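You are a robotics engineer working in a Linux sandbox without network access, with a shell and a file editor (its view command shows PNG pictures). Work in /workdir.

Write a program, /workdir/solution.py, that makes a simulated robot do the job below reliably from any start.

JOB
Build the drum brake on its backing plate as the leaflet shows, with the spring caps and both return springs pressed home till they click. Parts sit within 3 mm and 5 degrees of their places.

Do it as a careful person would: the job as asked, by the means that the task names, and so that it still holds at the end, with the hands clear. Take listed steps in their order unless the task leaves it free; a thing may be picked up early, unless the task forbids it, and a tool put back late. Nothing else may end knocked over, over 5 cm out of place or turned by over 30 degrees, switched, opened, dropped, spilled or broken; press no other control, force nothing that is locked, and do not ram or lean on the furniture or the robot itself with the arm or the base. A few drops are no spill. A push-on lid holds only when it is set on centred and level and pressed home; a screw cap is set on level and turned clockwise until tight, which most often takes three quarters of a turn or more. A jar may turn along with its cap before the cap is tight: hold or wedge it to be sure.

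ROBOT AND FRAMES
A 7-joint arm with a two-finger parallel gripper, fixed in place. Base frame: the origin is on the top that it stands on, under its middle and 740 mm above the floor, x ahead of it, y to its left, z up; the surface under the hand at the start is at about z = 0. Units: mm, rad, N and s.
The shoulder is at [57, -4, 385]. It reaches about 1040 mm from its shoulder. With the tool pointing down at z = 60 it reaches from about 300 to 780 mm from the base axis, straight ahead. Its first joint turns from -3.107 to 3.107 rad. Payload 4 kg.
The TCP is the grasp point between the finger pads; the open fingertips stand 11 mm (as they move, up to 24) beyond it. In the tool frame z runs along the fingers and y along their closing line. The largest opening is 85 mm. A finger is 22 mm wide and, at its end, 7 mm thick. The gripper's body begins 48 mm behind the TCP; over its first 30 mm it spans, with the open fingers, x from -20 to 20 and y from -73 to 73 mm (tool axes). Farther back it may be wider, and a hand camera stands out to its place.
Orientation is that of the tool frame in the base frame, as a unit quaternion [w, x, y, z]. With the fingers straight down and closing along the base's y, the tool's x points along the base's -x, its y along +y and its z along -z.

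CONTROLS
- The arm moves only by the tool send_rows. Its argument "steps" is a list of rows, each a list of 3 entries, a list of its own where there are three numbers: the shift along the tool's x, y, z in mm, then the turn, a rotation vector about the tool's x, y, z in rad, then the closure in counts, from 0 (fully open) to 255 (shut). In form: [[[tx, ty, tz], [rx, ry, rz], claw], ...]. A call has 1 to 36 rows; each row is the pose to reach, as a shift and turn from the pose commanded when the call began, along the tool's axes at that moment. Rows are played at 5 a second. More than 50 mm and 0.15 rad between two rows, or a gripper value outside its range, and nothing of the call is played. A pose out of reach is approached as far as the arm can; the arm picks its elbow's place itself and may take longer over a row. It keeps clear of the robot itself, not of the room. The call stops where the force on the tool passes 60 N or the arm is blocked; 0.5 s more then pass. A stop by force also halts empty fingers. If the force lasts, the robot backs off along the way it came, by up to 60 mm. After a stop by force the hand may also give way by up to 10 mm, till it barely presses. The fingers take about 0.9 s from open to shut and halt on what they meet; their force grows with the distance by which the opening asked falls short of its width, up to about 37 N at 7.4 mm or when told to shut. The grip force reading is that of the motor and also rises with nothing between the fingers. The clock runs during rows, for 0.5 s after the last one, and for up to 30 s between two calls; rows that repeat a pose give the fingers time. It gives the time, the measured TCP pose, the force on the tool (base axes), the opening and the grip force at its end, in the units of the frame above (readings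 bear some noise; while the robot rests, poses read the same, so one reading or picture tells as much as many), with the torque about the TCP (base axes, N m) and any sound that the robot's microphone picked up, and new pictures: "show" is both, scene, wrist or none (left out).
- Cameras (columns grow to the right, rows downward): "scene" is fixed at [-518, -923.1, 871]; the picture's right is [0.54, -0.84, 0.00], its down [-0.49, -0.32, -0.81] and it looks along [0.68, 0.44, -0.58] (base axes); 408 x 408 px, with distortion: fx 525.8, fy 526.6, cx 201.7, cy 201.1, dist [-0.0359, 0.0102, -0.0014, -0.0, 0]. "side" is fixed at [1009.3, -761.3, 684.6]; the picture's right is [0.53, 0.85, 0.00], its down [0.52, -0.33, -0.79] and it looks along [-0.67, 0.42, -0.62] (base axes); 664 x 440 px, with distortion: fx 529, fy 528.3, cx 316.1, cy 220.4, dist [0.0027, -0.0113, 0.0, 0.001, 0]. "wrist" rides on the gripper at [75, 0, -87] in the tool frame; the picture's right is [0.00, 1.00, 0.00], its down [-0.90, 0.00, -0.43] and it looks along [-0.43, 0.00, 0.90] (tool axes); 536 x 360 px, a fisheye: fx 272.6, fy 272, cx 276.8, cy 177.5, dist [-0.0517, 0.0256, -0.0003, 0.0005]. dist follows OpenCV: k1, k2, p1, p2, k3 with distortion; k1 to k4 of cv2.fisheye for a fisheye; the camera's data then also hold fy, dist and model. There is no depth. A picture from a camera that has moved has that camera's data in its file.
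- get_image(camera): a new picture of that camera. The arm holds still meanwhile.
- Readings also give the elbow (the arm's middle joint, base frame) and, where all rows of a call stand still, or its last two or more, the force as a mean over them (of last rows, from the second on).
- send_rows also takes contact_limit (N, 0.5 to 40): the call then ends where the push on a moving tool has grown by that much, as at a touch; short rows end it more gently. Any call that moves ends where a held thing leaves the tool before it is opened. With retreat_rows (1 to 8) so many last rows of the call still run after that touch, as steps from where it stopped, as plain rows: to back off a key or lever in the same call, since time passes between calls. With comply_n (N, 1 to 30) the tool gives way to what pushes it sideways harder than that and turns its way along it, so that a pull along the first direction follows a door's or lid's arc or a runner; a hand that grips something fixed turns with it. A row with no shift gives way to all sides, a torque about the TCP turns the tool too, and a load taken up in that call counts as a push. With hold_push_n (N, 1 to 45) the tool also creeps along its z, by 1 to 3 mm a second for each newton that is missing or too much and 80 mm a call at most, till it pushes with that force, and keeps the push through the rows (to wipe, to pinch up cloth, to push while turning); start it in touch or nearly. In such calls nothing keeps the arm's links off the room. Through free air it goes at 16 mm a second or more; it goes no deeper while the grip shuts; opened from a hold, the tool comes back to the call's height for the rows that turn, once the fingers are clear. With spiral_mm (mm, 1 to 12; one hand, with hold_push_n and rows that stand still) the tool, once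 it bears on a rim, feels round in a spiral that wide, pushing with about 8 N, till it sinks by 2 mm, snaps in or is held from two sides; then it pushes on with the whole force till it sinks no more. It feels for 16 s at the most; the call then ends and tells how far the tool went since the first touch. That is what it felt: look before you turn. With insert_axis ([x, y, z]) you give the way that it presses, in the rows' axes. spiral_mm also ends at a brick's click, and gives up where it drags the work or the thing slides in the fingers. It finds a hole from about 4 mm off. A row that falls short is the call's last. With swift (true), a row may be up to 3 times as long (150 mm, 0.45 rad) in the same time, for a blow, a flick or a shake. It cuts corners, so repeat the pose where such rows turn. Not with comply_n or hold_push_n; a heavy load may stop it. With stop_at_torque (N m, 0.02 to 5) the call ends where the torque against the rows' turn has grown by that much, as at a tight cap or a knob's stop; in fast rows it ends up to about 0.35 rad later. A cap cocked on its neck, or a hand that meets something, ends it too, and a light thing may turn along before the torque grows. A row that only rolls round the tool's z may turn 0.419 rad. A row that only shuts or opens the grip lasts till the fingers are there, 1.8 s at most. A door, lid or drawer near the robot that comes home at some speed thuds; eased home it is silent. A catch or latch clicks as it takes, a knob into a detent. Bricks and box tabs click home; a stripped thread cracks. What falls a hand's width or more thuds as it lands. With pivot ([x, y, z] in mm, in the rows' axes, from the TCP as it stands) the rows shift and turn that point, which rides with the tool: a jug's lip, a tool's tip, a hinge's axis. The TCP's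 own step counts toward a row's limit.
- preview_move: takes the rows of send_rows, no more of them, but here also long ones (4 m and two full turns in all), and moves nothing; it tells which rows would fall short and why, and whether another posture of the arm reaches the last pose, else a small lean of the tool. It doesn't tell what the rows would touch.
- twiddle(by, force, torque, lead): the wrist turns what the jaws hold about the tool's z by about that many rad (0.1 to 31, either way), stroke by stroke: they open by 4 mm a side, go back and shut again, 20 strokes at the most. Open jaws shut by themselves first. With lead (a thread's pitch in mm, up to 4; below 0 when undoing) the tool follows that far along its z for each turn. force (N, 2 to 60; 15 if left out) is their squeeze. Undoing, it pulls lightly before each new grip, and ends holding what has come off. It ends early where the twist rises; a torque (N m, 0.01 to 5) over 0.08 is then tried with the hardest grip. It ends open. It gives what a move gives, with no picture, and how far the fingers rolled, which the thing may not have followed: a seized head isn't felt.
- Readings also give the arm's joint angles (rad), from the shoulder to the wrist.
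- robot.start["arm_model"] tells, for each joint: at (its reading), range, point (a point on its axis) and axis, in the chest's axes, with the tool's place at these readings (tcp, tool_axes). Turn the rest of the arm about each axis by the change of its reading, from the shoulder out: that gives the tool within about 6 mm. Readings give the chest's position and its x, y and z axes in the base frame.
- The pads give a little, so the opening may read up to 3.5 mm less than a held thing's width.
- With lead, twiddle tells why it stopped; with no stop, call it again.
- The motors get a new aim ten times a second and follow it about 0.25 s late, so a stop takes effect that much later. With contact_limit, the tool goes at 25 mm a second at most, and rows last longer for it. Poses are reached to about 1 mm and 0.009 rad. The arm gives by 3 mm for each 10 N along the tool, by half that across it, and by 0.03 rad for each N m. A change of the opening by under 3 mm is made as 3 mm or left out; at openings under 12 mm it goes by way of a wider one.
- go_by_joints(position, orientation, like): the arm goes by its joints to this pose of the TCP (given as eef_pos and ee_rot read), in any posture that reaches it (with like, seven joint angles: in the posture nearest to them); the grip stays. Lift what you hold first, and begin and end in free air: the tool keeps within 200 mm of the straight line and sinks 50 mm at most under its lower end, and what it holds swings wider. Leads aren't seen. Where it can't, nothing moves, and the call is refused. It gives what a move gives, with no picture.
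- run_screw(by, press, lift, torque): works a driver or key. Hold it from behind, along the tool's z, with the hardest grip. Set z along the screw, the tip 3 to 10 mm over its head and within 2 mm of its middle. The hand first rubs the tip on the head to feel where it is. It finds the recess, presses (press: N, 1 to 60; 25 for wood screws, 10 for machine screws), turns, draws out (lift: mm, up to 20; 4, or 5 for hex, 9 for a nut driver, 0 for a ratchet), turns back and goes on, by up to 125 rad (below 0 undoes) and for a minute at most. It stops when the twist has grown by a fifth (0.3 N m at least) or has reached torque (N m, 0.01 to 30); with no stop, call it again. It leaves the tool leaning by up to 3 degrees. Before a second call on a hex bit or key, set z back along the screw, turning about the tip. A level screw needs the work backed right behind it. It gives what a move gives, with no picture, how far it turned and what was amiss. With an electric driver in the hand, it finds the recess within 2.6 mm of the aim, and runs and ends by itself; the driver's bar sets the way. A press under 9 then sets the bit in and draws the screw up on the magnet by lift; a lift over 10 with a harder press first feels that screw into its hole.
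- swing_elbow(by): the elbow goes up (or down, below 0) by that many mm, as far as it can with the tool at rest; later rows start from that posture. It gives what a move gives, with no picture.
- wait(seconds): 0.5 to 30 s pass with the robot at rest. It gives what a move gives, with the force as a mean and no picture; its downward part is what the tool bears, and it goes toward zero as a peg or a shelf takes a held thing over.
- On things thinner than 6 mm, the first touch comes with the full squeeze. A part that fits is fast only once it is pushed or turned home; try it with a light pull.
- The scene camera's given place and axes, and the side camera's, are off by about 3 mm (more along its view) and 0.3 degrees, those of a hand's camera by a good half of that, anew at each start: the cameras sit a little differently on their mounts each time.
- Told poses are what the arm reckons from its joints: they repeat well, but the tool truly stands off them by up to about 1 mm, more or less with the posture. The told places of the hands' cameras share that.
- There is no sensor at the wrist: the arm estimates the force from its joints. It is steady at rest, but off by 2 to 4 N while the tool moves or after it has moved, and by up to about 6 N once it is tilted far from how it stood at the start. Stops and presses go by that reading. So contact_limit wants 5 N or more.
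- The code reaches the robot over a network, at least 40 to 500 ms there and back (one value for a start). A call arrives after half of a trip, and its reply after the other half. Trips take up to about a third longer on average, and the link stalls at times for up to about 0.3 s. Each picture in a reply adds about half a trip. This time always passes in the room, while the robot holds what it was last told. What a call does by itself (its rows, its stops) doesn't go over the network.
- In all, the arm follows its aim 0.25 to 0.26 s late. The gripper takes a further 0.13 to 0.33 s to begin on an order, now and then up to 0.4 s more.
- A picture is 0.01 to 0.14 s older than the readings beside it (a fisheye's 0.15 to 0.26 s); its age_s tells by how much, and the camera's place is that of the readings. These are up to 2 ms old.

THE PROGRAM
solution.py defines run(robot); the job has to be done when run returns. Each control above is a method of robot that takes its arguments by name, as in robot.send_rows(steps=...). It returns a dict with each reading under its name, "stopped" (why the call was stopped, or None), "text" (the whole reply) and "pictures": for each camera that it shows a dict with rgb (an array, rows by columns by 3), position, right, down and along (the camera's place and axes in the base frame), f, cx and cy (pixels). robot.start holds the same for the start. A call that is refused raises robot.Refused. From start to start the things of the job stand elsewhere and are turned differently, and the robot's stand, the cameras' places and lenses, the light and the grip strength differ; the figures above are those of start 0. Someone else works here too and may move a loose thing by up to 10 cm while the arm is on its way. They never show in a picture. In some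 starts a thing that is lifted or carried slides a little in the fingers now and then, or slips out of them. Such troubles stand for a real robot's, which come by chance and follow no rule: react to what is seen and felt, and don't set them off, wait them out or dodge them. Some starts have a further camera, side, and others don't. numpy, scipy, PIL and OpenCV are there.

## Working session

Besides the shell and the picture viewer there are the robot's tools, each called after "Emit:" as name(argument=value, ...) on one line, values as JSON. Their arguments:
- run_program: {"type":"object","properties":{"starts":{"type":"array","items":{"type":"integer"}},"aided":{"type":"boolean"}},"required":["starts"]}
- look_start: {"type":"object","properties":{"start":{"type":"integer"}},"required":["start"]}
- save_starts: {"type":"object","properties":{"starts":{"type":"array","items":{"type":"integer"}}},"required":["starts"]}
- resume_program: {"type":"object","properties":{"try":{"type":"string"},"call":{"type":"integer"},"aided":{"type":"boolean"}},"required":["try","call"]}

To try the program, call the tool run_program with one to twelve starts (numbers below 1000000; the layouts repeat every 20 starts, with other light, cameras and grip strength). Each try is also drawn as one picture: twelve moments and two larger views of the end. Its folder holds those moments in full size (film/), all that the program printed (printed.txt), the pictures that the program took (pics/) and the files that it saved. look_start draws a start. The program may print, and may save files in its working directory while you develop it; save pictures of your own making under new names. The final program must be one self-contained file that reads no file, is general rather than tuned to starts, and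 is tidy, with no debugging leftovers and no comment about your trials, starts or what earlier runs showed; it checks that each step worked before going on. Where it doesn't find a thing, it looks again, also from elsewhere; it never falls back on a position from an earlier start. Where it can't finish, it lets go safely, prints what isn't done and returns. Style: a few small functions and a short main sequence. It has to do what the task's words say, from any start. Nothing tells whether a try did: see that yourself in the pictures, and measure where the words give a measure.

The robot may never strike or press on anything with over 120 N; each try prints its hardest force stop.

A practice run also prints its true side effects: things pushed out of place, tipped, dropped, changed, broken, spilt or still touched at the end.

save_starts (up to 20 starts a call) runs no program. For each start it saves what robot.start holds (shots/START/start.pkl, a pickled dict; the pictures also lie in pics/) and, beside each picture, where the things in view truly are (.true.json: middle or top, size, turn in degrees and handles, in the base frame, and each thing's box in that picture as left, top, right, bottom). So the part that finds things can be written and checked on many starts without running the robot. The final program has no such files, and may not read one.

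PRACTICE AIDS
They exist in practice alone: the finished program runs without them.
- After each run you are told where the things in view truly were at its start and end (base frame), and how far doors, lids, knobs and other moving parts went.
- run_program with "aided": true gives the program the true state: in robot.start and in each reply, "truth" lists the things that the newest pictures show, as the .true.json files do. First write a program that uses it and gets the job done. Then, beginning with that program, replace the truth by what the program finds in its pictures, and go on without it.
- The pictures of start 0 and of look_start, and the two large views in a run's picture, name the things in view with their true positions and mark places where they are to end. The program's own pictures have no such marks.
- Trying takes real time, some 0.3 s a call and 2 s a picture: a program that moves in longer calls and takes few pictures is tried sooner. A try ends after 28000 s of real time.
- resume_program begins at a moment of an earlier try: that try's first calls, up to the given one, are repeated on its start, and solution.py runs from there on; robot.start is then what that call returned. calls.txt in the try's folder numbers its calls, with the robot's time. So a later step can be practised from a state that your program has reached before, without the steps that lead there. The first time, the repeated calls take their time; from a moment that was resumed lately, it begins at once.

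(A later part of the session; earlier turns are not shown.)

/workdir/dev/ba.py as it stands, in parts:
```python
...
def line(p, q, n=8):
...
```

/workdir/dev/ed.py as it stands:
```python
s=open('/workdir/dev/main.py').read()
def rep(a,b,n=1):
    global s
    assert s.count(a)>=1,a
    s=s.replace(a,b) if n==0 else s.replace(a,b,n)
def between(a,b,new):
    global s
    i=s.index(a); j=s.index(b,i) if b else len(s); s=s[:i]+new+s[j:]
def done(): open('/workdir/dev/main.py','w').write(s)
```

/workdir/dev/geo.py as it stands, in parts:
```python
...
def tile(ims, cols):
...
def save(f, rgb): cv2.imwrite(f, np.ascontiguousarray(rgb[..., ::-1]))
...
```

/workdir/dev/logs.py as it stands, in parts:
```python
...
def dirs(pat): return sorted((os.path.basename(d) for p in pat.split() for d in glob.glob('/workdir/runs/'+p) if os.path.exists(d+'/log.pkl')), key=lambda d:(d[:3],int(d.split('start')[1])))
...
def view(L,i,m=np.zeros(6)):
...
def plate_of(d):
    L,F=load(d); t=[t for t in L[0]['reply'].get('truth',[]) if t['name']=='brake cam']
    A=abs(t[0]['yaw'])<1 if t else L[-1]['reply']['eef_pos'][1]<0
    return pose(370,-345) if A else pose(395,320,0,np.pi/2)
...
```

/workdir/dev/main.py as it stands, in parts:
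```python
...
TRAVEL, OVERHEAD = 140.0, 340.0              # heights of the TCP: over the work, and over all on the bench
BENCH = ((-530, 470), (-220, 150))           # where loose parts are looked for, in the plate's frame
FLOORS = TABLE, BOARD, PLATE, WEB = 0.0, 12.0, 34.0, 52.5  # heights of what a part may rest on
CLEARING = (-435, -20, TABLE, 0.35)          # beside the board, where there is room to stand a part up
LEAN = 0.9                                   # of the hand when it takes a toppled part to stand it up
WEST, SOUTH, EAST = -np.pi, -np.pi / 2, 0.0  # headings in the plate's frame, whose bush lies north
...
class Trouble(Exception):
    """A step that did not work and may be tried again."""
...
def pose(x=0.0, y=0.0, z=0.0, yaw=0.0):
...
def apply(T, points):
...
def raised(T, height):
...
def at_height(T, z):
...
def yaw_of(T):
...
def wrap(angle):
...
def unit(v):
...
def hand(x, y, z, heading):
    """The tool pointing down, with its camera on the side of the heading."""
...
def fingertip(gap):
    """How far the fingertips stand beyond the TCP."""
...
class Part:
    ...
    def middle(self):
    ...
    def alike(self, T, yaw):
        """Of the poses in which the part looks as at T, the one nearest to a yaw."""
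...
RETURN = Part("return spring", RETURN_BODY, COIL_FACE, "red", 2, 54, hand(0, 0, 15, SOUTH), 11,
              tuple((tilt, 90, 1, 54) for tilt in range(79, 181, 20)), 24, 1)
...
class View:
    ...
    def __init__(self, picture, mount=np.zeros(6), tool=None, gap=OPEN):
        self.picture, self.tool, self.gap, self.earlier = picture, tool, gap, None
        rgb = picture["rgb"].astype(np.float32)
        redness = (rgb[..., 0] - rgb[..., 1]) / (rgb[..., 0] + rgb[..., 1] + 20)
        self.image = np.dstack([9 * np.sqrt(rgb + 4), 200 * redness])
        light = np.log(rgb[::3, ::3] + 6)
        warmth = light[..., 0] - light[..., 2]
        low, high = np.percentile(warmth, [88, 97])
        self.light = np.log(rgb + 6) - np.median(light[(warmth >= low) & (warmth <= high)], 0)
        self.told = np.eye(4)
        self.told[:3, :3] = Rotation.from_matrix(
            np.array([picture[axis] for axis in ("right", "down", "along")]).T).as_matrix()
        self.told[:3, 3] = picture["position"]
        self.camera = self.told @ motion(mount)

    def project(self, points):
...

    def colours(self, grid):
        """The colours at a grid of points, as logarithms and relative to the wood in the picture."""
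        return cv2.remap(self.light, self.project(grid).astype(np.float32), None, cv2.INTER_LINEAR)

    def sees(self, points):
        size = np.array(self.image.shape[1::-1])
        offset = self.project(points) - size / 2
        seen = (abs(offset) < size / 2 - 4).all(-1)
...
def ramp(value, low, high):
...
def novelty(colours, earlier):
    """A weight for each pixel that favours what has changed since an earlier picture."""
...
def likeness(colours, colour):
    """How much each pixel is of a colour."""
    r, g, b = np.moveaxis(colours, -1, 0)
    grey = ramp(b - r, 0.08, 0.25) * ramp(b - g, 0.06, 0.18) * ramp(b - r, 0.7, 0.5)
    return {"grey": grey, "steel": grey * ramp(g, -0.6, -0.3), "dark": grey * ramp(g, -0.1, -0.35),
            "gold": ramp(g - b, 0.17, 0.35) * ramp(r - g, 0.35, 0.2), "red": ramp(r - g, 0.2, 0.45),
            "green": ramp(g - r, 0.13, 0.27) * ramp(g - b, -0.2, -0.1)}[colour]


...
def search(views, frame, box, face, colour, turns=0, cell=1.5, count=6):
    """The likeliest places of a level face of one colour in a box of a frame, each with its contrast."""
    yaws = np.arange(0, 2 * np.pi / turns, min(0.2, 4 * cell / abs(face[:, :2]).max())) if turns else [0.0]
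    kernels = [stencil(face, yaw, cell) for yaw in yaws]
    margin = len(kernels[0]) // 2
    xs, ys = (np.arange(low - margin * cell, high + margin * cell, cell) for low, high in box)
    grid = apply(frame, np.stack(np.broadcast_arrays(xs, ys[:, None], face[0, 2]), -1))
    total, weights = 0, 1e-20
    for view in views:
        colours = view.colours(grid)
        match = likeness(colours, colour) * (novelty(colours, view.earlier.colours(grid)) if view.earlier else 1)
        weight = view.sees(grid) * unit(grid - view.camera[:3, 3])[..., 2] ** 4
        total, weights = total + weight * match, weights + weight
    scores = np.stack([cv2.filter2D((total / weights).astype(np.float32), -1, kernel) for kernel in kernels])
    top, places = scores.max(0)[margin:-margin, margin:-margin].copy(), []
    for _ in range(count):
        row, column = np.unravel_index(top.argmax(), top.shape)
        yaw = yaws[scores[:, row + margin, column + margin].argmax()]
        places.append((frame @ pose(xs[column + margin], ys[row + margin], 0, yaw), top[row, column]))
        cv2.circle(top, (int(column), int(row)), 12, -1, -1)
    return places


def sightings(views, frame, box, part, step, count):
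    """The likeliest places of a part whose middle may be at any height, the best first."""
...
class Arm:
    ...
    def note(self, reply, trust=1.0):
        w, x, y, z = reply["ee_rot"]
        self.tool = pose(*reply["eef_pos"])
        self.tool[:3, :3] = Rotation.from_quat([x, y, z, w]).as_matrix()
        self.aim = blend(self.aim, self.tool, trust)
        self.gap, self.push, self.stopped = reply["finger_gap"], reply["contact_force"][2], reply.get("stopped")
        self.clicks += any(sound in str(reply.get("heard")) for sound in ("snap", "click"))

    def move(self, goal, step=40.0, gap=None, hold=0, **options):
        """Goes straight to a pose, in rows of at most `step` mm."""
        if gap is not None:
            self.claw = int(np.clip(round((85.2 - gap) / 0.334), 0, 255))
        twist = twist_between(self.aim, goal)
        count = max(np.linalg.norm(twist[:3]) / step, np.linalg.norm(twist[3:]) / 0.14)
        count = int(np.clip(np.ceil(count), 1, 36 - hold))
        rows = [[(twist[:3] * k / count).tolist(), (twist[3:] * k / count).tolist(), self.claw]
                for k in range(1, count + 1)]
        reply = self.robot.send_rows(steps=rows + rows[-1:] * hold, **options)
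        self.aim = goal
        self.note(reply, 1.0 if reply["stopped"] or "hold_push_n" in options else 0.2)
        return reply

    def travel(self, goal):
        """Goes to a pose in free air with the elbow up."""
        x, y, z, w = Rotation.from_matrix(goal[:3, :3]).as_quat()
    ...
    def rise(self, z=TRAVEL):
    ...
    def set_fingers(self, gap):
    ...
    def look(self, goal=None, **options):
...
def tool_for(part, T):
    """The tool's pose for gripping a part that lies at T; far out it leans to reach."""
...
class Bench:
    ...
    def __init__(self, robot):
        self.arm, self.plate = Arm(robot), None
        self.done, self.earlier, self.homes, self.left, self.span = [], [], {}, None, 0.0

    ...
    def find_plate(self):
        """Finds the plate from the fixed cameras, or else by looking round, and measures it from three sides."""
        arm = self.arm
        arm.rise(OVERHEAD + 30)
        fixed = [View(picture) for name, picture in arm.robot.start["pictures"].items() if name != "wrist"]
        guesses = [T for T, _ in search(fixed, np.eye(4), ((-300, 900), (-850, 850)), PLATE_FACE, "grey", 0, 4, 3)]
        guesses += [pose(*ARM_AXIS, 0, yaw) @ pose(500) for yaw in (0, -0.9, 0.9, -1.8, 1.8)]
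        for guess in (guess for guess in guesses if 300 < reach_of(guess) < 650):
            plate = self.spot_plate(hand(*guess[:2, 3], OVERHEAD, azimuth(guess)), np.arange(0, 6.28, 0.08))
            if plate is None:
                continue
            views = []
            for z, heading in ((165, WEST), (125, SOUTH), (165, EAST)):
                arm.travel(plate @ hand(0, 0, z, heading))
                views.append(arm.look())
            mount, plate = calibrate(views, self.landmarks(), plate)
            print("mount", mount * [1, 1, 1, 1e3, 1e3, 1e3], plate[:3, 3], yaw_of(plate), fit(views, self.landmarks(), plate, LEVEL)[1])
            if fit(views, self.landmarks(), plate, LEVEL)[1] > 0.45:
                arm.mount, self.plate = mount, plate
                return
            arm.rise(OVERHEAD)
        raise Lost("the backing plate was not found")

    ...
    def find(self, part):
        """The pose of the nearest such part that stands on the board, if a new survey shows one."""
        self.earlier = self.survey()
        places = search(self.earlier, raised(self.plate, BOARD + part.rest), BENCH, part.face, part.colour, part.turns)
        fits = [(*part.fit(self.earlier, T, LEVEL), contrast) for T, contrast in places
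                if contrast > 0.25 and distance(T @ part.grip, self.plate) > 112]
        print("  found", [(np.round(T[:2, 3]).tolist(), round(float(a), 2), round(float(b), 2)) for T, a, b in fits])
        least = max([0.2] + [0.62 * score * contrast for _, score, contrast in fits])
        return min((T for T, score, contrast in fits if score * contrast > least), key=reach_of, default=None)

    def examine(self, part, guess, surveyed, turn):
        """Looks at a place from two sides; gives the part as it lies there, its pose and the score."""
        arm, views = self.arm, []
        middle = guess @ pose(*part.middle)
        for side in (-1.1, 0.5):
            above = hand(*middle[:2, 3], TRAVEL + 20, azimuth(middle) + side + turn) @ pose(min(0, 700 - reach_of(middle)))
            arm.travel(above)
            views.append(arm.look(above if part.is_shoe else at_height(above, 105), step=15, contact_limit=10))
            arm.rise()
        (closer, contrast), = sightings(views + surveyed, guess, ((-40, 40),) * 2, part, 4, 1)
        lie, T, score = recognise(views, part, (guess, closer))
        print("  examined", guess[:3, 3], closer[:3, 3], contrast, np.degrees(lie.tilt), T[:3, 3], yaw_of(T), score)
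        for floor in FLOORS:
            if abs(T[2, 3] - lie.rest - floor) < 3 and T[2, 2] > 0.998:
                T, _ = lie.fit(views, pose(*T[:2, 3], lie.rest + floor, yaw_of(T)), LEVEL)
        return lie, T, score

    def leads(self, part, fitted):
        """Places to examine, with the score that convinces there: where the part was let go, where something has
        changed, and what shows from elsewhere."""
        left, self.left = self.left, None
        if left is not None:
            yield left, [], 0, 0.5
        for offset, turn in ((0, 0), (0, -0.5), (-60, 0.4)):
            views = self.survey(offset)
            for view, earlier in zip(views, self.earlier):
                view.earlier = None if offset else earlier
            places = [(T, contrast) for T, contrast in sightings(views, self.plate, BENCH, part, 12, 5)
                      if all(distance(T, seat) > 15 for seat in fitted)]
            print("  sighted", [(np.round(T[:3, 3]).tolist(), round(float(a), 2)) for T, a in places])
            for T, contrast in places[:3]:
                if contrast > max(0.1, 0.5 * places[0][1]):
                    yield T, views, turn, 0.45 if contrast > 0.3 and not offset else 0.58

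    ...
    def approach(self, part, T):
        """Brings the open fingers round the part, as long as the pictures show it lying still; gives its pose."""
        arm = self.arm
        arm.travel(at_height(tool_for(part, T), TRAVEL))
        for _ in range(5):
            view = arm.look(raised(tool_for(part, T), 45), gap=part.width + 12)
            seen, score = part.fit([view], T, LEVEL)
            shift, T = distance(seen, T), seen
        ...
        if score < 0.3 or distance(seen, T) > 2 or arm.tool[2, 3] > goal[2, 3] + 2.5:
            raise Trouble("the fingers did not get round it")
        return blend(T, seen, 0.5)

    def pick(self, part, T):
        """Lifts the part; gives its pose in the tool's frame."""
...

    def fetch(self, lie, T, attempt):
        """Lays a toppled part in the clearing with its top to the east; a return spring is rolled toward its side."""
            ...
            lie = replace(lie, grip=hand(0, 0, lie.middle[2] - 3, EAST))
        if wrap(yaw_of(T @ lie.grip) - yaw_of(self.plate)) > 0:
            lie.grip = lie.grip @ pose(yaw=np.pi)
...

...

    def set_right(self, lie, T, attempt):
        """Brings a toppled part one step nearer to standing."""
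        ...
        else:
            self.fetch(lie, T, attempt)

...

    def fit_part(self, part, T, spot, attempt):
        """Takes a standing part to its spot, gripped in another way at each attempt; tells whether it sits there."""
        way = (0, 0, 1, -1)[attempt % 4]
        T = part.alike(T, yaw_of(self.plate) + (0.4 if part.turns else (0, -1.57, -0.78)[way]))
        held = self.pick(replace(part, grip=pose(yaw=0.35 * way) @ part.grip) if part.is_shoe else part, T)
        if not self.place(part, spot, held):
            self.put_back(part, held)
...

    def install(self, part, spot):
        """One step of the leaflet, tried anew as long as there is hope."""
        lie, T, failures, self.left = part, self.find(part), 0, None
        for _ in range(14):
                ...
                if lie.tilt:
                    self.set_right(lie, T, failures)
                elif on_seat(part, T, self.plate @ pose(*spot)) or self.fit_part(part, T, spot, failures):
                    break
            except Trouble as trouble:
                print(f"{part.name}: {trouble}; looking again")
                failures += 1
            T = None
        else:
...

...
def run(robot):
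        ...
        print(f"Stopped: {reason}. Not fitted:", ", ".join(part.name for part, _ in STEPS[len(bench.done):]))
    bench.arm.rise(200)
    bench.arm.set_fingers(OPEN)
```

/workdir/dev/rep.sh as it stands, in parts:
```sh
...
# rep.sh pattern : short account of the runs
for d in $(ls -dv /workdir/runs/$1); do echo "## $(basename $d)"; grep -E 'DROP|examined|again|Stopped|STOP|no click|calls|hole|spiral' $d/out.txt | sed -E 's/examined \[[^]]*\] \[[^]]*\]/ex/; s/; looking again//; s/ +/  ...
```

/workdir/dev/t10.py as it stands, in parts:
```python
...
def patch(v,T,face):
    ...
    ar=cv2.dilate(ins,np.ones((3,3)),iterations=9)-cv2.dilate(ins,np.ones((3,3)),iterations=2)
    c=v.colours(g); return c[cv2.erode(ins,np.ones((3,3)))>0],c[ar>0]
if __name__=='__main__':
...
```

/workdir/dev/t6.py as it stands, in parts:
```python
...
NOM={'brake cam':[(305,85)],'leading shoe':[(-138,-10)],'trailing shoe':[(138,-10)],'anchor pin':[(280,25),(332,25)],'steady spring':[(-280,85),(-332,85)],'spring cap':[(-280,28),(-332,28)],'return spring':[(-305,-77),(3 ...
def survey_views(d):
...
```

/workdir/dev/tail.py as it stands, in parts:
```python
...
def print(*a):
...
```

```bash
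cd /workdir/dev; sed -i "s/else L\[-1\]\['reply'\]\['eef_pos'\]\[1\]<0/else L[8]['reply']['eef_pos'][1]<0/" logs.py; python t10.py '007* 008* 009* 010* 012* 014* 015*' 'leading shoe'
```

```text
015/44 | rg   7  11  12 bg  18  20  21 g -126 -114 -105 ar   0   3 -42 | rg -10  -6   0 bg  17  21  22 g  -72  -26    2 ar   0   1   0
015/43 | rg  10  13  15 bg  19  21  22 g -135 -123 -109 ar   1   3 -43 | rg -10  -3   6 bg  17  21  22 g  -87  -47   10 ar   0   1   0
015/41 | rg   7  10  13 bg  18  21  23 g -131 -118 -109 ar   0   3 -46 | rg -10  -7   0 bg  17  22  23 g  -76  -35   -8 ar  -1   1  -1
015/40 | rg   6  11  14 bg  18  21  24 g -139 -122 -109 ar   1   4 -53 | rg  -7   0   6 bg  18  25  29 g -101  -86  -73 ar   0   0  -9
015/39 | rg   8  11  13 bg  19  21  23 g -131 -116 -108 ar   0   3 -49 | rg -10  -6   0 bg  18  22  24 g  -78  -37   -9 ar   0   2  -2
015/38 | rg   7  10  12 bg  18  21  23 g -139 -125 -112 ar   1   3 -49 | rg  -2   0   3 bg  15  18  20 g  -96  -83  -69 ar   0   1  -9
015/37 | rg   8  10  12 bg  19  21  23 g -144 -128 -115 ar   0   4 -51 | rg  -5   0   2 bg  18  24  27 g  -96  -84  -72 ar   0   1 -10
015/36 | rg   7  10  12 bg  18  21  23 g -133 -119 -109 ar   0   3 -45 | rg -10  -6   0 bg  17  22  24 g  -72  -35   -9 ar   0   1  -1
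015/35 | rg   9  12  15 bg  17  20  23 g -145 -130 -115 ar   1   3 -43 | rg  -6   0   3 bg  13  20  22 g  -93  -71  -37 ar   0   1  -9
014/33 | rg   6   9  12 bg  19  22  24 g -141 -124 -113 ar   1   4 -52 | rg  -5  -1   1 bg  17  21  23 g  -95  -82  -68 ar   0   0 -12
014/32 | rg   8  11  13 bg  16  19  21 g -127 -115 -106 ar   0   1 -35 | rg  -6  -2   2 bg  15  20  22 g  -78  -55  -28 ar   0   1  -3
014/31 | rg   9  12  14 bg  18  20  22 g -139 -125 -112 ar   1   3 -46 | rg  -5   0   4 bg  16  22  24 g  -96  -85  -59 ar   0   2  -8
014/30 | rg   8  10  12 bg  20  22  23 g -138 -123 -111 ar   0   4 -46 | rg  -7   0   3 bg  19  24  27 g  -98  -86  -60 ar   0   1 -13
014/29 | rg   7  12  14 bg  19  21  23 g -130 -116 -106 ar   1   3 -50 | rg -10  -3   4 bg  15  23  24 g  -85  -45   -3 ar   0   1   0
014/28 | rg   7  10  12 bg  19  21  23 g -150 -132 -116 ar   0   4 -55 | rg  -3   0   3 bg  16  20  21 g -100  -87  -74 ar   0   0 -16
012/27 | rg  -8  -2   0 bg  20  24  26 g  -96  -82  -67 ar  -1   3 -11 | rg   6   8  10 bg  17  20  23 g -139 -125 -108 ar   0   4 -56
012/26 | rg  -9  -2   2 bg  18  21  22 g  -93  -77  -35 ar  -1   2 -15 | rg   8  11  13 bg  18  21  23 g -154 -138 -121 ar   0   5 -65
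010/34 | rg -10  -6   0 bg  21  24  25 g  -76  -46  -13 ar  -1   3   2 | rg   9  12  14 bg  18  21  22 g -138 -123 -114 ar   0   3 -54
010/25 | rg  -7  -3   1 bg  19  21  22 g  -74  -52  -20 ar  -1   2   0 | rg  10  13  15 bg  17  19  21 g -132 -119 -110 ar   1   1 -43
010/24 | rg  -8   0   2 bg  22  25  27 g  -96  -84  -63 ar   0   1  -7 | rg   9  11  12 bg  20  21  22 g -135 -121 -110 ar   1   4 -51
010/23 | rg  -9  -1   3 bg  17  21  23 g -101  -79  -42 ar  -1   1 -14 | rg   6  10  14 bg  15  20  24 g -152 -135 -117 ar   0   3 -58
010/22 | rg -10  -6  -1 bg  21  23  25 g  -75  -47  -16 ar  -1   3   0 | rg   7  11  14 bg  18  21  25 g -136 -123 -114 ar   1   4 -58
010/21 | rg  -6   0   3 bg  18  21  23 g  -98  -82  -55 ar   0   2  -9 | rg   8  11  14 bg  17  21  24 g -146 -129 -117 ar   1   4 -54
010/20 | rg -10  -5   0 bg  20  23  25 g  -79  -56  -27 ar  -1   2  -2 | rg   7  11  13 bg  17  20  23 g -135 -121 -111 ar   0   3 -48
010/19 | rg  -7   1   5 bg  18  21  22 g  -88  -76  -34 ar   0   2  -2 | rg  10  11  13 bg  17  19  21 g -135 -120 -106 ar   0   2 -52
010/18 | rg  -9  -4   2 bg  21  23  24 g  -85  -49    3 ar   0   3  -1 | rg   9  13  15 bg  20  23  25 g -139 -125 -117 ar   1   5 -64
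010/17 | rg  -8  -5   0 bg  18  20  21 g  -81  -52  -19 ar   0   2  -3 | rg   7  10  13 bg  18  21  23 g -139 -126 -118 ar   0   3 -55
010/16 | rg -11  -4   0 bg  22  25  28 g  -98  -82  -66 ar  -1   2 -19 | rg   0   8  10 bg  19  22  24 g -155 -137 -118 ar   0   5 -77
010/15 | rg  -5   0   2 bg  20  22  23 g  -97  -83  -60 ar   0   2  -9 | rg   9  11  13 bg  19  21  23 g -141 -127 -116 ar   0   3 -49
009/14 | rg  -7   0   5 bg  21  25  29 g -106  -91  -77 ar   0   2 -11 | rg   9  11  14 bg  19  22  25 g -144 -127 -113 ar   1   4 -60
009/13 | rg  -8  -2   0 bg  21  23  24 g  -94  -79  -61 ar  -1   2  -8 | rg   7   9  11 bg  19  20  22 g -138 -123 -106 ar   0   3 -49
009/9  | rg  -8  -1   1 bg  22  23  24 g  -95  -78  -42 ar   0   2  -7 | rg  10  11  13 bg  21  22  24 g -146 -129 -117 ar   0   4 -56
008/12 | rg  -9  -5   0 bg  22  24  25 g  -81  -64  -35 ar   0   2  -6 | rg   8  10  12 bg  19  21  22 g -140 -125 -115 ar   1   2 -41
008/11 | rg  -7  -3   1 bg  20  21  22 g  -84  -61  -22 ar   0   2  -6 | rg   8  10  11 bg  18  20  21 g -137 -123 -116 ar   0   2 -39
008/10 | rg  -9  -4   0 bg  20  22  23 g  -80  -58  -26 ar  -1   1  -4 | rg   7  10  12 bg  17  19  21 g -132 -120 -112 ar   0   1 -35
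008/8  | rg  -6   0   2 bg  22  25  28 g -105  -92  -77 ar   0   2  -9 | rg   8  11  13 bg  19  22  24 g -141 -127 -113 ar   1   3 -42
008/7  | rg  -9  -5   0 bg  20  23  24 g  -75  -50  -13 ar  -1   2   1 | rg   8  10  12 bg  17  19  21 g -133 -119 -111 ar   0   2 -40
008/6  | rg -12  -3   1 bg  20  23  25 g  -79  -64   -7 ar  -1   3   5 | rg   6   8  11 bg  16  19  22 g -131 -118 -104 ar   0   2 -33
008/5  | rg -10  -5   0 bg  20  23  23 g  -78  -54  -18 ar  -1   2  -2 | rg   7  10  11 bg  17  20  22 g -135 -121 -112 ar   0   2 -38
008/4  | rg  -4   2   6 bg  20  23  26 g  -97  -85  -58 ar   0   3  -4 | rg   8  11  14 bg  16  20  23 g -137 -124 -105 ar   1   3 -35
008/3  | rg -10  -5   0 bg  22  23  24 g  -75  -50  -14 ar  -1   3   1 | rg   8  10  12 bg  20  21  23 g -136 -122 -114 ar   1   3 -43
008/2  | rg  -6   0   2 bg  21  24  27 g -102  -87  -72 ar  -1   2  -7 | rg   5   8  11 bg  16  20  23 g -139 -124 -110 ar   0   2 -42
007/1  | rg  -6   0   1 bg  22  25  28 g  -97  -83  -70 ar   0   3 -14 | rg   7   9  10 bg  18  21  22 g -139 -122 -110 ar   0   3 -46
007/0  | rg  -5   0   2 bg  20  22  24 g  -99  -85  -68 ar   0   2  -6 | rg   7   9  11 bg  17  20  22 g -137 -123 -109 ar   0   3 -41
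```

```bash
cd /workdir/dev; cat > t11.py <<'E'
from t10 import *
import matplotlib; matplotlib.use('Agg'); import matplotlib.pyplot as plt
S={}; seen=set()
sq=lambda a,b,z:np.array([(-a,-b,z),(a,-b,z),(a,b,z),(-a,b,z)],float)
for d in dirs('010* 012* 014* 015*')[::-1]:
    vs=survey_views(d); P=plate_of(d)
    items=[(n,raised(P,BOARD+p.rest)@pose(*x),p.face) for n,p in PARTS.items() for x in NOM[n]]
    items+=[('table',P@pose(-450,-30),sq(50,80,0)),('tableS',P@pose(-200,-175),sq(100,15,0)),('board',P@pose(-280,-30),sq(15,30,12)),('plate',P@pose(0,-40),sq(60,10,36))]
    for n,T,face in items:
        for v in sorted(vs,key=lambda v:np.linalg.norm(v.camera[:3,3]-T[:3,3]))[:2]:
            if v.sees(apply(T,face.mean(0))):
                a,b=patch(v,T,face); S.setdefault(n,[]).append(a[np.random.default_rng(0).choice(len(a),40)])
pickle.dump(S,open('col.pkl','wb'))
f,ax=plt.subplots(4,6,figsize=(18,11))
for k,(n,c) in enumerate(S.items()):
    c=np.vstack(c); A,B=ax[k//6*2][k%6],ax[k//6*2+1][k%6]
    A.scatter(c[:,0]-c[:,1],c[:,2]-c[:,1],c=c[:,1],s=2,vmin=-1.5,vmax=.6,cmap='jet'); A.set_xlim(-.7,.8); A.set_ylim(-.7,.6); A.set_title(n); A.grid()
    B.scatter(c[:,2]-c[:,1],c[:,1],s=2); B.set_xlim(-.7,.6); B.set_ylim(-1.7,.8); B.grid()
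plt.tight_layout(); plt.savefig('../pics/a0.png',dpi=85)
E
python t11.py
```

```text
Traceback (most recent call last):
  File "/workdir/dev/t11.py", line 2, in <module>
    import matplotlib; matplotlib.use('Agg'); import matplotlib.pyplot as plt
    ^^^^^^^^^^^^^^^^^
ModuleNotFoundError: No module named 'matplotlib'
```

```bash
cd /workdir/dev; python - <<'E'
s=open('t11.py').read()
s=s.replace("import matplotlib; matplotlib.use('Agg'); import matplotlib.pyplot as plt\n","")
s=s[:s.index("f,ax=plt")]+'''
def plot(x,y,col,xr,yr,title):
    im=np.full((280,280,3),255,np.uint8); X=lambda v:((v-xr[0])/(xr[1]-xr[0])*279); Y=lambda v:(279-(v-yr[0])/(yr[1]-yr[0])*279)
    for t in np.arange(-2,2,.2):
        c=(120,)*3 if abs(t)<.01 else (220,)*3
        cv2.line(im,(int(X(t)),0),(int(X(t)),279),c); cv2.line(im,(0,int(Y(t))),(279,int(Y(t))),c)
    cm=cv2.applyColorMap(np.clip((col+1.5)/2.1*255,0,255).astype(np.uint8)[None],cv2.COLORMAP_JET)[0][:,::-1]
    for a,b,c in zip(X(x),Y(y),cm): cv2.circle(im,(int(a),int(b)),1,c.tolist(),-1)
    cv2.putText(im,title,(3,14),0,.5,(0,0,0),1); cv2.rectangle(im,(0,0),(279,279),(0,0,0)); return im
A=[];B=[]
for n,c in S.items():
    c=np.vstack(c); A.append(plot(c[:,0]-c[:,1],c[:,2]-c[:,1],c[:,1],(-.7,.9),(-.9,.7),n+' rg/bg')); B.append(plot(c[:,2]-c[:,1],c[:,1],c[:,1],(-.9,.7),(-1.7,.9),n+' bg/g'))
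z=A[0]*0
geo.save('../pics/a0.png',geo.tile(A[:6]+B[:6]+A[6:]+[z]+B[6:]+[z],6))
'''
open('t11.py','w').write(s)
E
python t11.py
```

```text
(no output)
```

View /workdir/pics/a0.png

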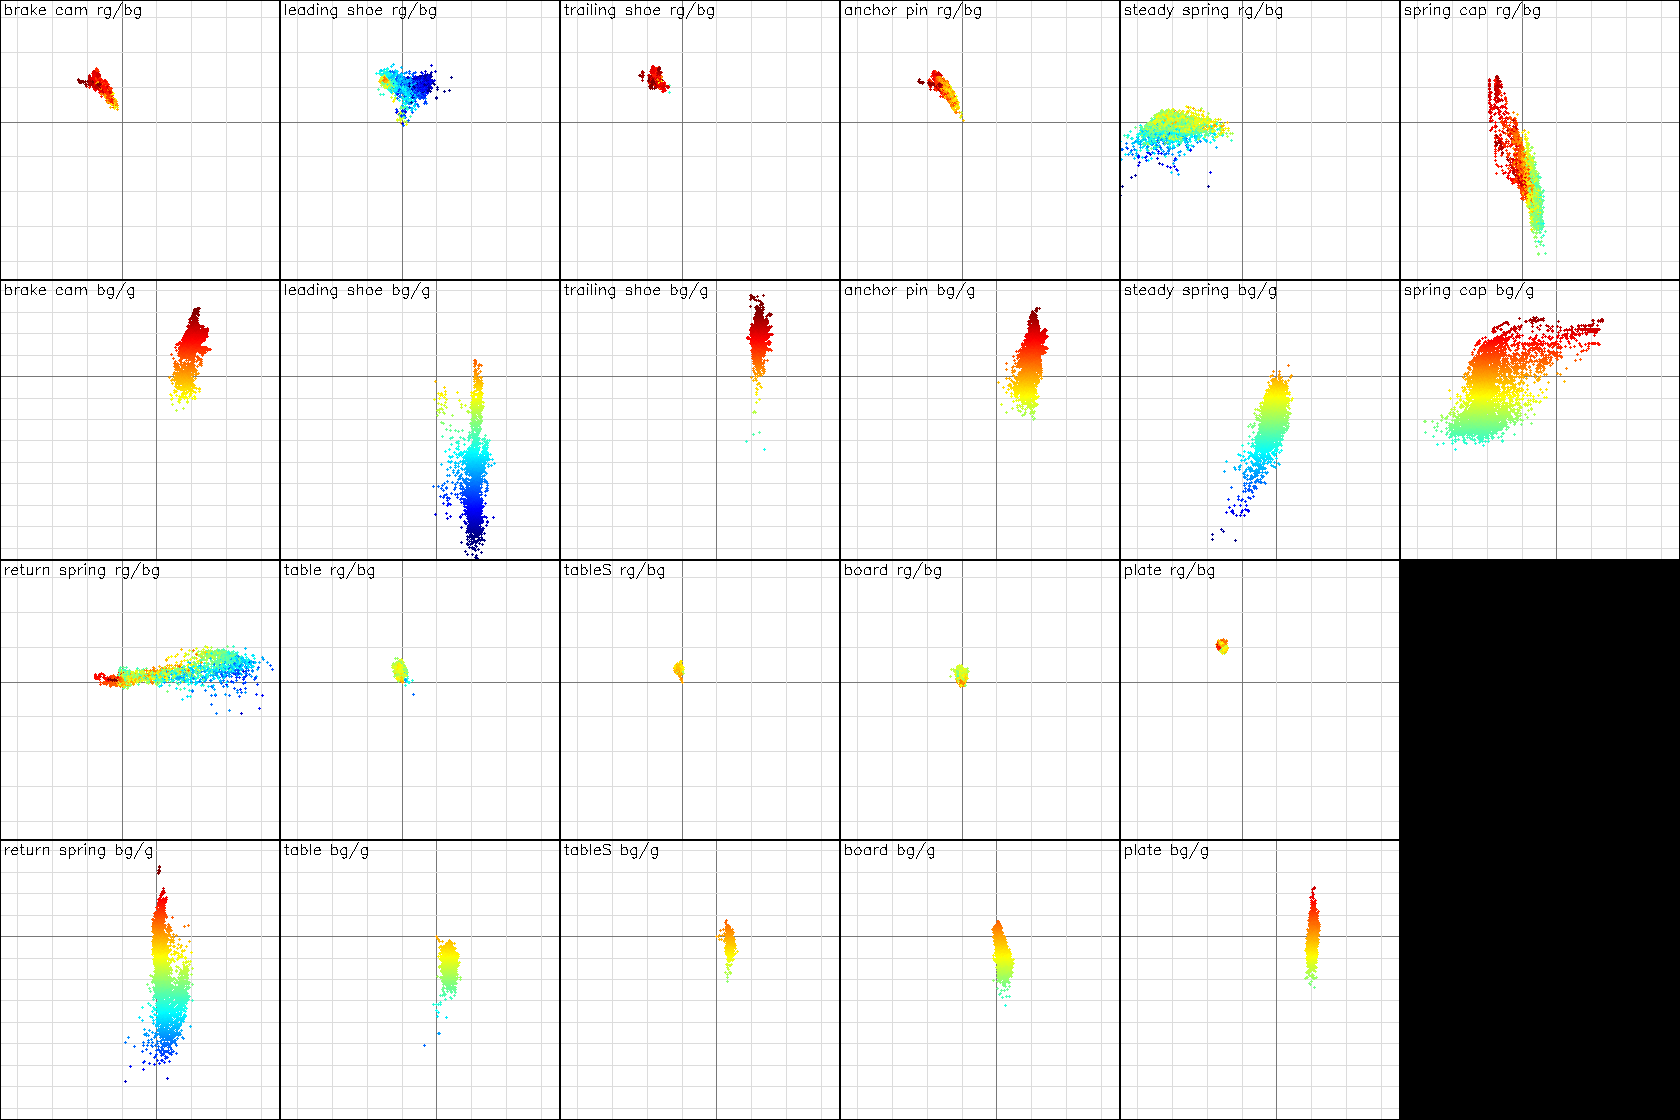

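```bash
cd /workdir/dev; python - <<'E'
from ed import *
rep('''        self.light = np.log(rgb + 6) - np.median(light[(warmth >= low) & (warmth <= high)], 0)
''','''        self.light = np.log(rgb + 6) - np.median(light[(warmth >= low) & (warmth <= high)], 0)
        self.legible = 1 - 0.97 * ramp(rgb[..., 1], 235, 250)
''')
rep('''    def colours(self, grid):
        """The colours at a grid of points, as logarithms and relative to the wood in the picture."""
        return cv2.remap(self.light, self.project(grid).astype(np.float32), None, cv2.INTER_LINEAR)
''','''    def colours(self, grid):
        """The colours at a grid of points, as logarithms and relative to the wood in the picture, and a weight
        for each that is low under glare and at a slant."""
        pixels = self.project(grid).astype(np.float32)
        colours, legible = (cv2.remap(layer, pixels, None, cv2.INTER_LINEAR) for layer in (self.light, self.legible))
        return colours, legible * self.sees(grid) * unit(grid - self.camera[:3, 3])[..., 2] ** 4
''')
rep('''        colours = view.colours(grid)
        match = likeness(colours, colour) * (novelty(colours, view.earlier.colours(grid)) if view.earlier else 1)
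        weight = view.sees(grid) * unit(grid - view.camera[:3, 3])[..., 2] ** 4
''','''        colours, weight = view.colours(grid)
        match = likeness(colours, colour) * (novelty(colours, view.earlier.colours(grid)[0]) if view.earlier else 1)
''')
rep('''    return {"grey": grey, "steel": grey * ramp(g, -0.6, -0.3), "dark": grey * ramp(g, -0.1, -0.35),
''','''    return {"grey": grey, "steel": grey * ramp(g, -0.6, -0.3),
            "dark": ramp(b - g, 0.09, 0.17) * ramp(r - g, 0.35, 0.22) * ramp(g, -0.05, -0.4),
''')
done()
E
sed -i 's/c=v.colours(g);/c=v.colours(g)[0];/' t10.py
(python t3.py '014* 015*' > a.out &  python t3.py '010* 012*' > b.out; wait); cat a.out b.out
```

```text
28|76*70 52*40|80*71 30*29|80*87 32*26|72*56 53*49|88*69 18*42|85*68 32*24|79*80 54*57 19.7
29|82*75 51*32|66*70 36*29|73*77 33*26|86*56 40*41|81*54 27*34|39*79 15*28|77*76 53*63 19.2
30|82*82 57*46|78*83 33*32|78*86 33*25|85*63 53*40|88*68 27*39|84*75 15*39|83*78 55*58 18.5
31|76*68 56*48|80*82 34*35|80*90 32*30|80*52 51*37|86*65 18*42|87*73 14*40|81*77 56*58 20.8
32|82*75 55*36|75*84 34*30|76*89 34*23|79*59 54*41|87*66 28*28|43*82 13*26|79*80 53*62 20.4
33|79*66 51*46|78*79 29*35|82*90 32*26|73*57 55*56|90*72 17*31|87*75 28*32|80*78 55*61 20.2
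35|85*75 59*46|80*74 32*28|78*74 32*23|85*56 57*45|88*41  8*35|84*77 22*24|82*76 54*57 19.4
36|84*69 58*33|67*79 38*36|76*79 34*18|86*59 52*37|83*59 11*39|54*66 13*47|79*78 55*60 21.6
37|84*64 58*41|80*72 35*27|79*85 32*25|84*53 49*47|87*67 17*37|81*68 11*44|82*77 54*55 20.1
38|55*61 48*31|77*82 33*28|81*86 32*25|51*55 51*36|91*61 13*38|83*77 17*26|79*73 55*58 19.4
39|85*80 54*31|68*75 36*36|75*88 33*22|86*56 52*40|91*69 23*28|60*80 20*33|81*77 53*57 19.7
40|83*72 57*41|81*76 33*39|74*84 34*25|79*64 47*49|87*71 21*35|54*70 22*35|79*78 56*56 18.9
41|85*78 60*48|65*78 36*37|78*84 32*25|86*62 54*47|90*66 23*37|52*77 17*33|80*78 54*56 20.9
43|86*79 56*32|62*81 29*36|73*90 35*25|87*61 51*37|89*72 29*29|65*84 17*30|68*80 54*64 19.7
44|84*75 48*36|61*86 33*36|72*83 34*29|85*62 48*43|73*68 32*35|62*75 17*32|77*80 54*53 20.6
15|86*84 57*54|83*78 32*31|79*92 37*29|85*62 53*48|93*65  7*21|84*75 26*38|83*79 54*59 20.2
16|82*86 56*46|83*72 42*37|80*86 39*27|78*67 52*62|94*74 11*25|86*70 22*30|79*81 54*56 20.1
17|74*83 51*28|73*79 33*34|77*87 38*25|77*64 51*37|87*65  3*39|87*75 20*38|83*78 53*60 19.3
18|80*81 45*48|63*75 34*40|75*84 42*27|87*65 49*41|92*69  9*16|78*84 19*38|80*82 57*56 20.2
19|86*88 42*37|81*65 27*24|74*70 43*19|80*56 54*35|89*55  9*18|80*63 16*25|53*78 54*48 20.6
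20|82*86 57*55|80*71 36*36|77*84 40*16|83*45 55*56|90*70 14*15|81*68 13*34|79*76 52*53 20.7
21|73*75 55*36|85*70 27*30|75*77 36*25|74*58 52*37|89*59  4*21|79*54 11*45|80*76 53*58 20.7
22|83*87 55*28|73*78 34*37|74*84 41*25|85*61 51*40|93*65 19*24|83*80 17*40|82*77 55*58 22.0
23|82*71 58*46|81*73 31*27|73*74 37*27|85*53 58*45|90*46  8*35|87*68 16*34|79*77 54*53 20.7
24|88*84 59*60|83*81 29*35|78*90 38*30|87*64 59*59|90*64 17*26|87*73 21*43|79*76 55*63 20.4
25|87*75 52*28|75*68 36*33|72*73 43*18|83*65 47*48|91*67 16*25|82*68 17*36|76*76 53*60 20.3
34|87*73 61*47|74*68 37*31|72*78 34*23|92*44 57*46|90*50 11*33|79*70 11*31|79*77 55*51 20.4
26|86*85 61*46|81*69 30*21|77*90 40*26|89*65 52*40|94*72 18*24|87*68 26*36|81*75 57*57 20.4
27|79*82 55*45|83*75 29*26|75*74 41*20|83*57 53*42|93*66 10*25|84*70 29*34|63*74 54*61 19.7
```

```bash
cd /workdir/dev; python - <<'E'
from ed import *
rep('''BENCH = ((-530, 470), (-220, 150))           # where loose parts are looked for, in the plate's frame
FLOORS = TABLE, BOARD, PLATE, WEB = 0.0, 12.0, 34.0, 52.5  # heights of what a part may rest on
''','''NEAR = ((-360, 360), (-150, 125))            # where loose parts are looked for first, in the plate's frame
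FAR = ((-530, 470), (-220, 150))             # and where next
TABLE, BOARD = 0.0, 12.0
FLOORS = TABLE, BOARD, 34.0, 52.5            # what a part may rest on: also the plate, and a shoe's web
''')
rep("raised(self.plate, BOARD + part.rest), BENCH,","raised(self.plate, BOARD + part.rest), NEAR,")
rep("sightings(views, self.plate, BENCH,","sightings(views, self.plate, FAR,")
rep("cv2.circle(top, (int(column), int(row)), 12, -1, -1)","cv2.circle(top, (int(column), int(row)), 8 + margin // 2, -1, -1)")
rep('''        self.note(reply, 1.0 if reply["stopped"] or "hold_push_n" in options else 0.2)
        return reply
''','''        self.note(reply, 1.0 if reply["stopped"] or "hold_push_n" in options else 0.2)
        if "left the tool" in str(reply["stopped"]) and self.gap > 3 and again:
            return self.move(goal, step, None, hold, False, **options)
        return reply
''')
rep('''    def move(self, goal, step=40.0, gap=None, hold=0, **options):
        """Goes straight to a pose, in rows of at most `step` mm."""''','''    def move(self, goal, step=40.0, gap=None, hold=0, again=True, **options):
        """Goes straight to a pose in rows of at most `step` mm, and goes on where a part only shifted in the grip."""''')
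rep("self.gap, self.push, self.stopped = reply[\"finger_gap\"], reply[\"contact_force\"][2], reply.get(\"stopped\")","self.gap, self.push = reply[\"finger_gap\"], reply[\"contact_force\"][2]")
# approach: narrower after a failure, and a hint where it stays blocked
rep('''        arm = self.arm
        arm.travel(at_height(tool_for(part, T), TRAVEL))
        for _ in range(5):
            view = arm.look(raised(tool_for(part, T), 45), gap=part.width + 12)
''','''        arm = self.arm
        arm.travel(at_height(tool_for(part, T), TRAVEL))
        for _ in range(5):
            view = arm.look(raised(tool_for(part, T), 45), gap=part.width + (6 if self.failures > 1 else 12))
''')
rep('''            raise Trouble("the fingers did not get round it")''','''            self.left = T
            raise Trouble("the fingers did not get round it")''')
rep("self.done, self.earlier, self.homes, self.left, self.span = [], [], {}, None, 0.0","self.done, self.earlier, self.homes, self.left, self.span, self.failures = [], [], {}, None, 0.0, 0")
between('''    def fetch(self, lie, T, attempt):''','''        if wrap(yaw_of(T @ lie.grip)''','''    def let_go(self):
        """Sets whatever still hangs in the fingers down in the clearing."""
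        arm = self.arm
        arm.rise()
        if arm.claw == 255 and arm.gap > 3:
            above = self.plate @ hand(*CLEARING[:2], TRAVEL, SOUTH)
            arm.travel(above)
            arm.move(at_height(above, fingertip(0)), step=4, contact_limit=8)
            arm.set_fingers(arm.gap + 10)
            arm.rise()

    def fetch(self, lie, T):
        """Lays a toppled part in the clearing with its top to the east; a return spring is rolled toward its side."""
        rolls, x, z = lie.name == RETURN.name, np.vstack(lie.shape)[:, 0], lie.middle[2] - 3
        across = lie.width, hand(0, 0, z, EAST)
        grips = [across, across, (np.ptp(x), hand((x.min() + x.max()) / 2, 0, z, SOUTH))]
        if rolls:
            grips = [(12, hand(0, y, z, SOUTH)) for y in (0, 0, 16, -16)]
            grips.insert(2, (lie.width, hand(0, 0, z + 5, EAST)))
        width, grip = grips[self.failures % len(grips)]
        lie = replace(lie, width=width, grip=grip)
''')
rep("def set_right(self, lie, T, attempt):","def set_right(self, lie, T):")
rep("self.fetch(lie, T, attempt)","self.fetch(lie, T)")
rep('''    def fit_part(self, part, T, spot, attempt):
        """Takes a standing part to its spot, gripped in another way at each attempt; tells whether it sits there."""
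        way = (0, 0, 1, -1)[attempt % 4]
        T = part.alike(T, yaw_of(self.plate) + (0.4 if part.turns else (0, -1.57, -0.78)[way]))
        held = self.pick(replace(part, grip=pose(yaw=0.35 * way) @ part.grip) if part.is_shoe else part, T)
''','''    def fit_part(self, part, T, spot):
        """Takes a standing part to its spot, gripped in another way after failures; tells whether it sits there."""
        way = self.failures % 6
        T = part.alike(T, yaw_of(self.plate) + (0.4 if part.turns else (0, 0, -1.57, -0.78, -2.36, -1.18)[way]))
        along = pose(yaw=(0, 0, 0.35, -0.35, 0.18, -0.18)[way] * part.is_shoe)
        held = self.pick(replace(part, grip=along @ part.grip), T)
''')
rep("lie, T, failures, self.left = part, self.find(part), 0, None","lie, T, self.failures, self.left = part, self.find(part), 0, None")
rep("self.set_right(lie, T, failures)","self.set_right(lie, T)")
rep("self.fit_part(part, T, spot, failures)","self.fit_part(part, T, spot)")
rep('''                failures += 1
''','''                self.failures += 1
                self.let_go()
''')
rep('''    bench.arm.rise(200)
''','''        bench.let_go()
    bench.arm.rise(200)
''')
done()
E
sed -i 's/BENCH/NEAR/' t3.py; grep -n "stopped" main.py; python t3.py '015_start3[5-8]'
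```

```text
475:        self.note(reply, 1.0 if reply["stopped"] or "hold_push_n" in options else 0.2)
476:        if "left the tool" in str(reply["stopped"]) and self.gap > 3 and again:
35|85*72 60*40|80*74 21*24|78*74 36*14|86*58 56*31|88*52  0*37|87*73 22*24|81*76 34*37 13.2
36|84*67 47*42|67*79 19*21|76*79 25*73|85*59 51*39|81*58  0*31|54*70 13*47|78*77 34*45 13.8
37|84*65 58*42|81*72 26*25|80*86 25*31|83*53 50*47|88*66  0*50|82*68 23*22|82*77 36*44 12.4
38|54*64 38*49|77*82 25*24|80*86 35*16|51*55 43*47|90*63  0*51|85*77 11*45|80*74 35*45 12.8
```

```bash
cd /workdir; cat dev/main.py dev/tail.py > solution.py; python -c "import ast;ast.parse(open('solution.py').read())"; cat > dev/chk.py <<'E'
# chk.py pattern: real slips and the like in short
import sys,glob,re
for d in sorted(glob.glob('/workdir/runs/'+sys.argv[1]),key=lambda d:int(d.split('start')[1])):
    t=open(d+'/out.txt').read()
    ev=[re.sub(r'\[\d+\] +','',l).replace('; looking again','') for l in t.splitlines() if re.search('again|Stopped|no click|HEARD',l)]
    pl=[float(l.split()[-1]) for l in t.splitlines() if 'placed' in l]
    print(d.split('/')[-1],'examined',t.count('examined'),'spiral',t.count('  spiral'),'minplaced',min(pl,default=0),ev)
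E
```

```text
(no output)
```

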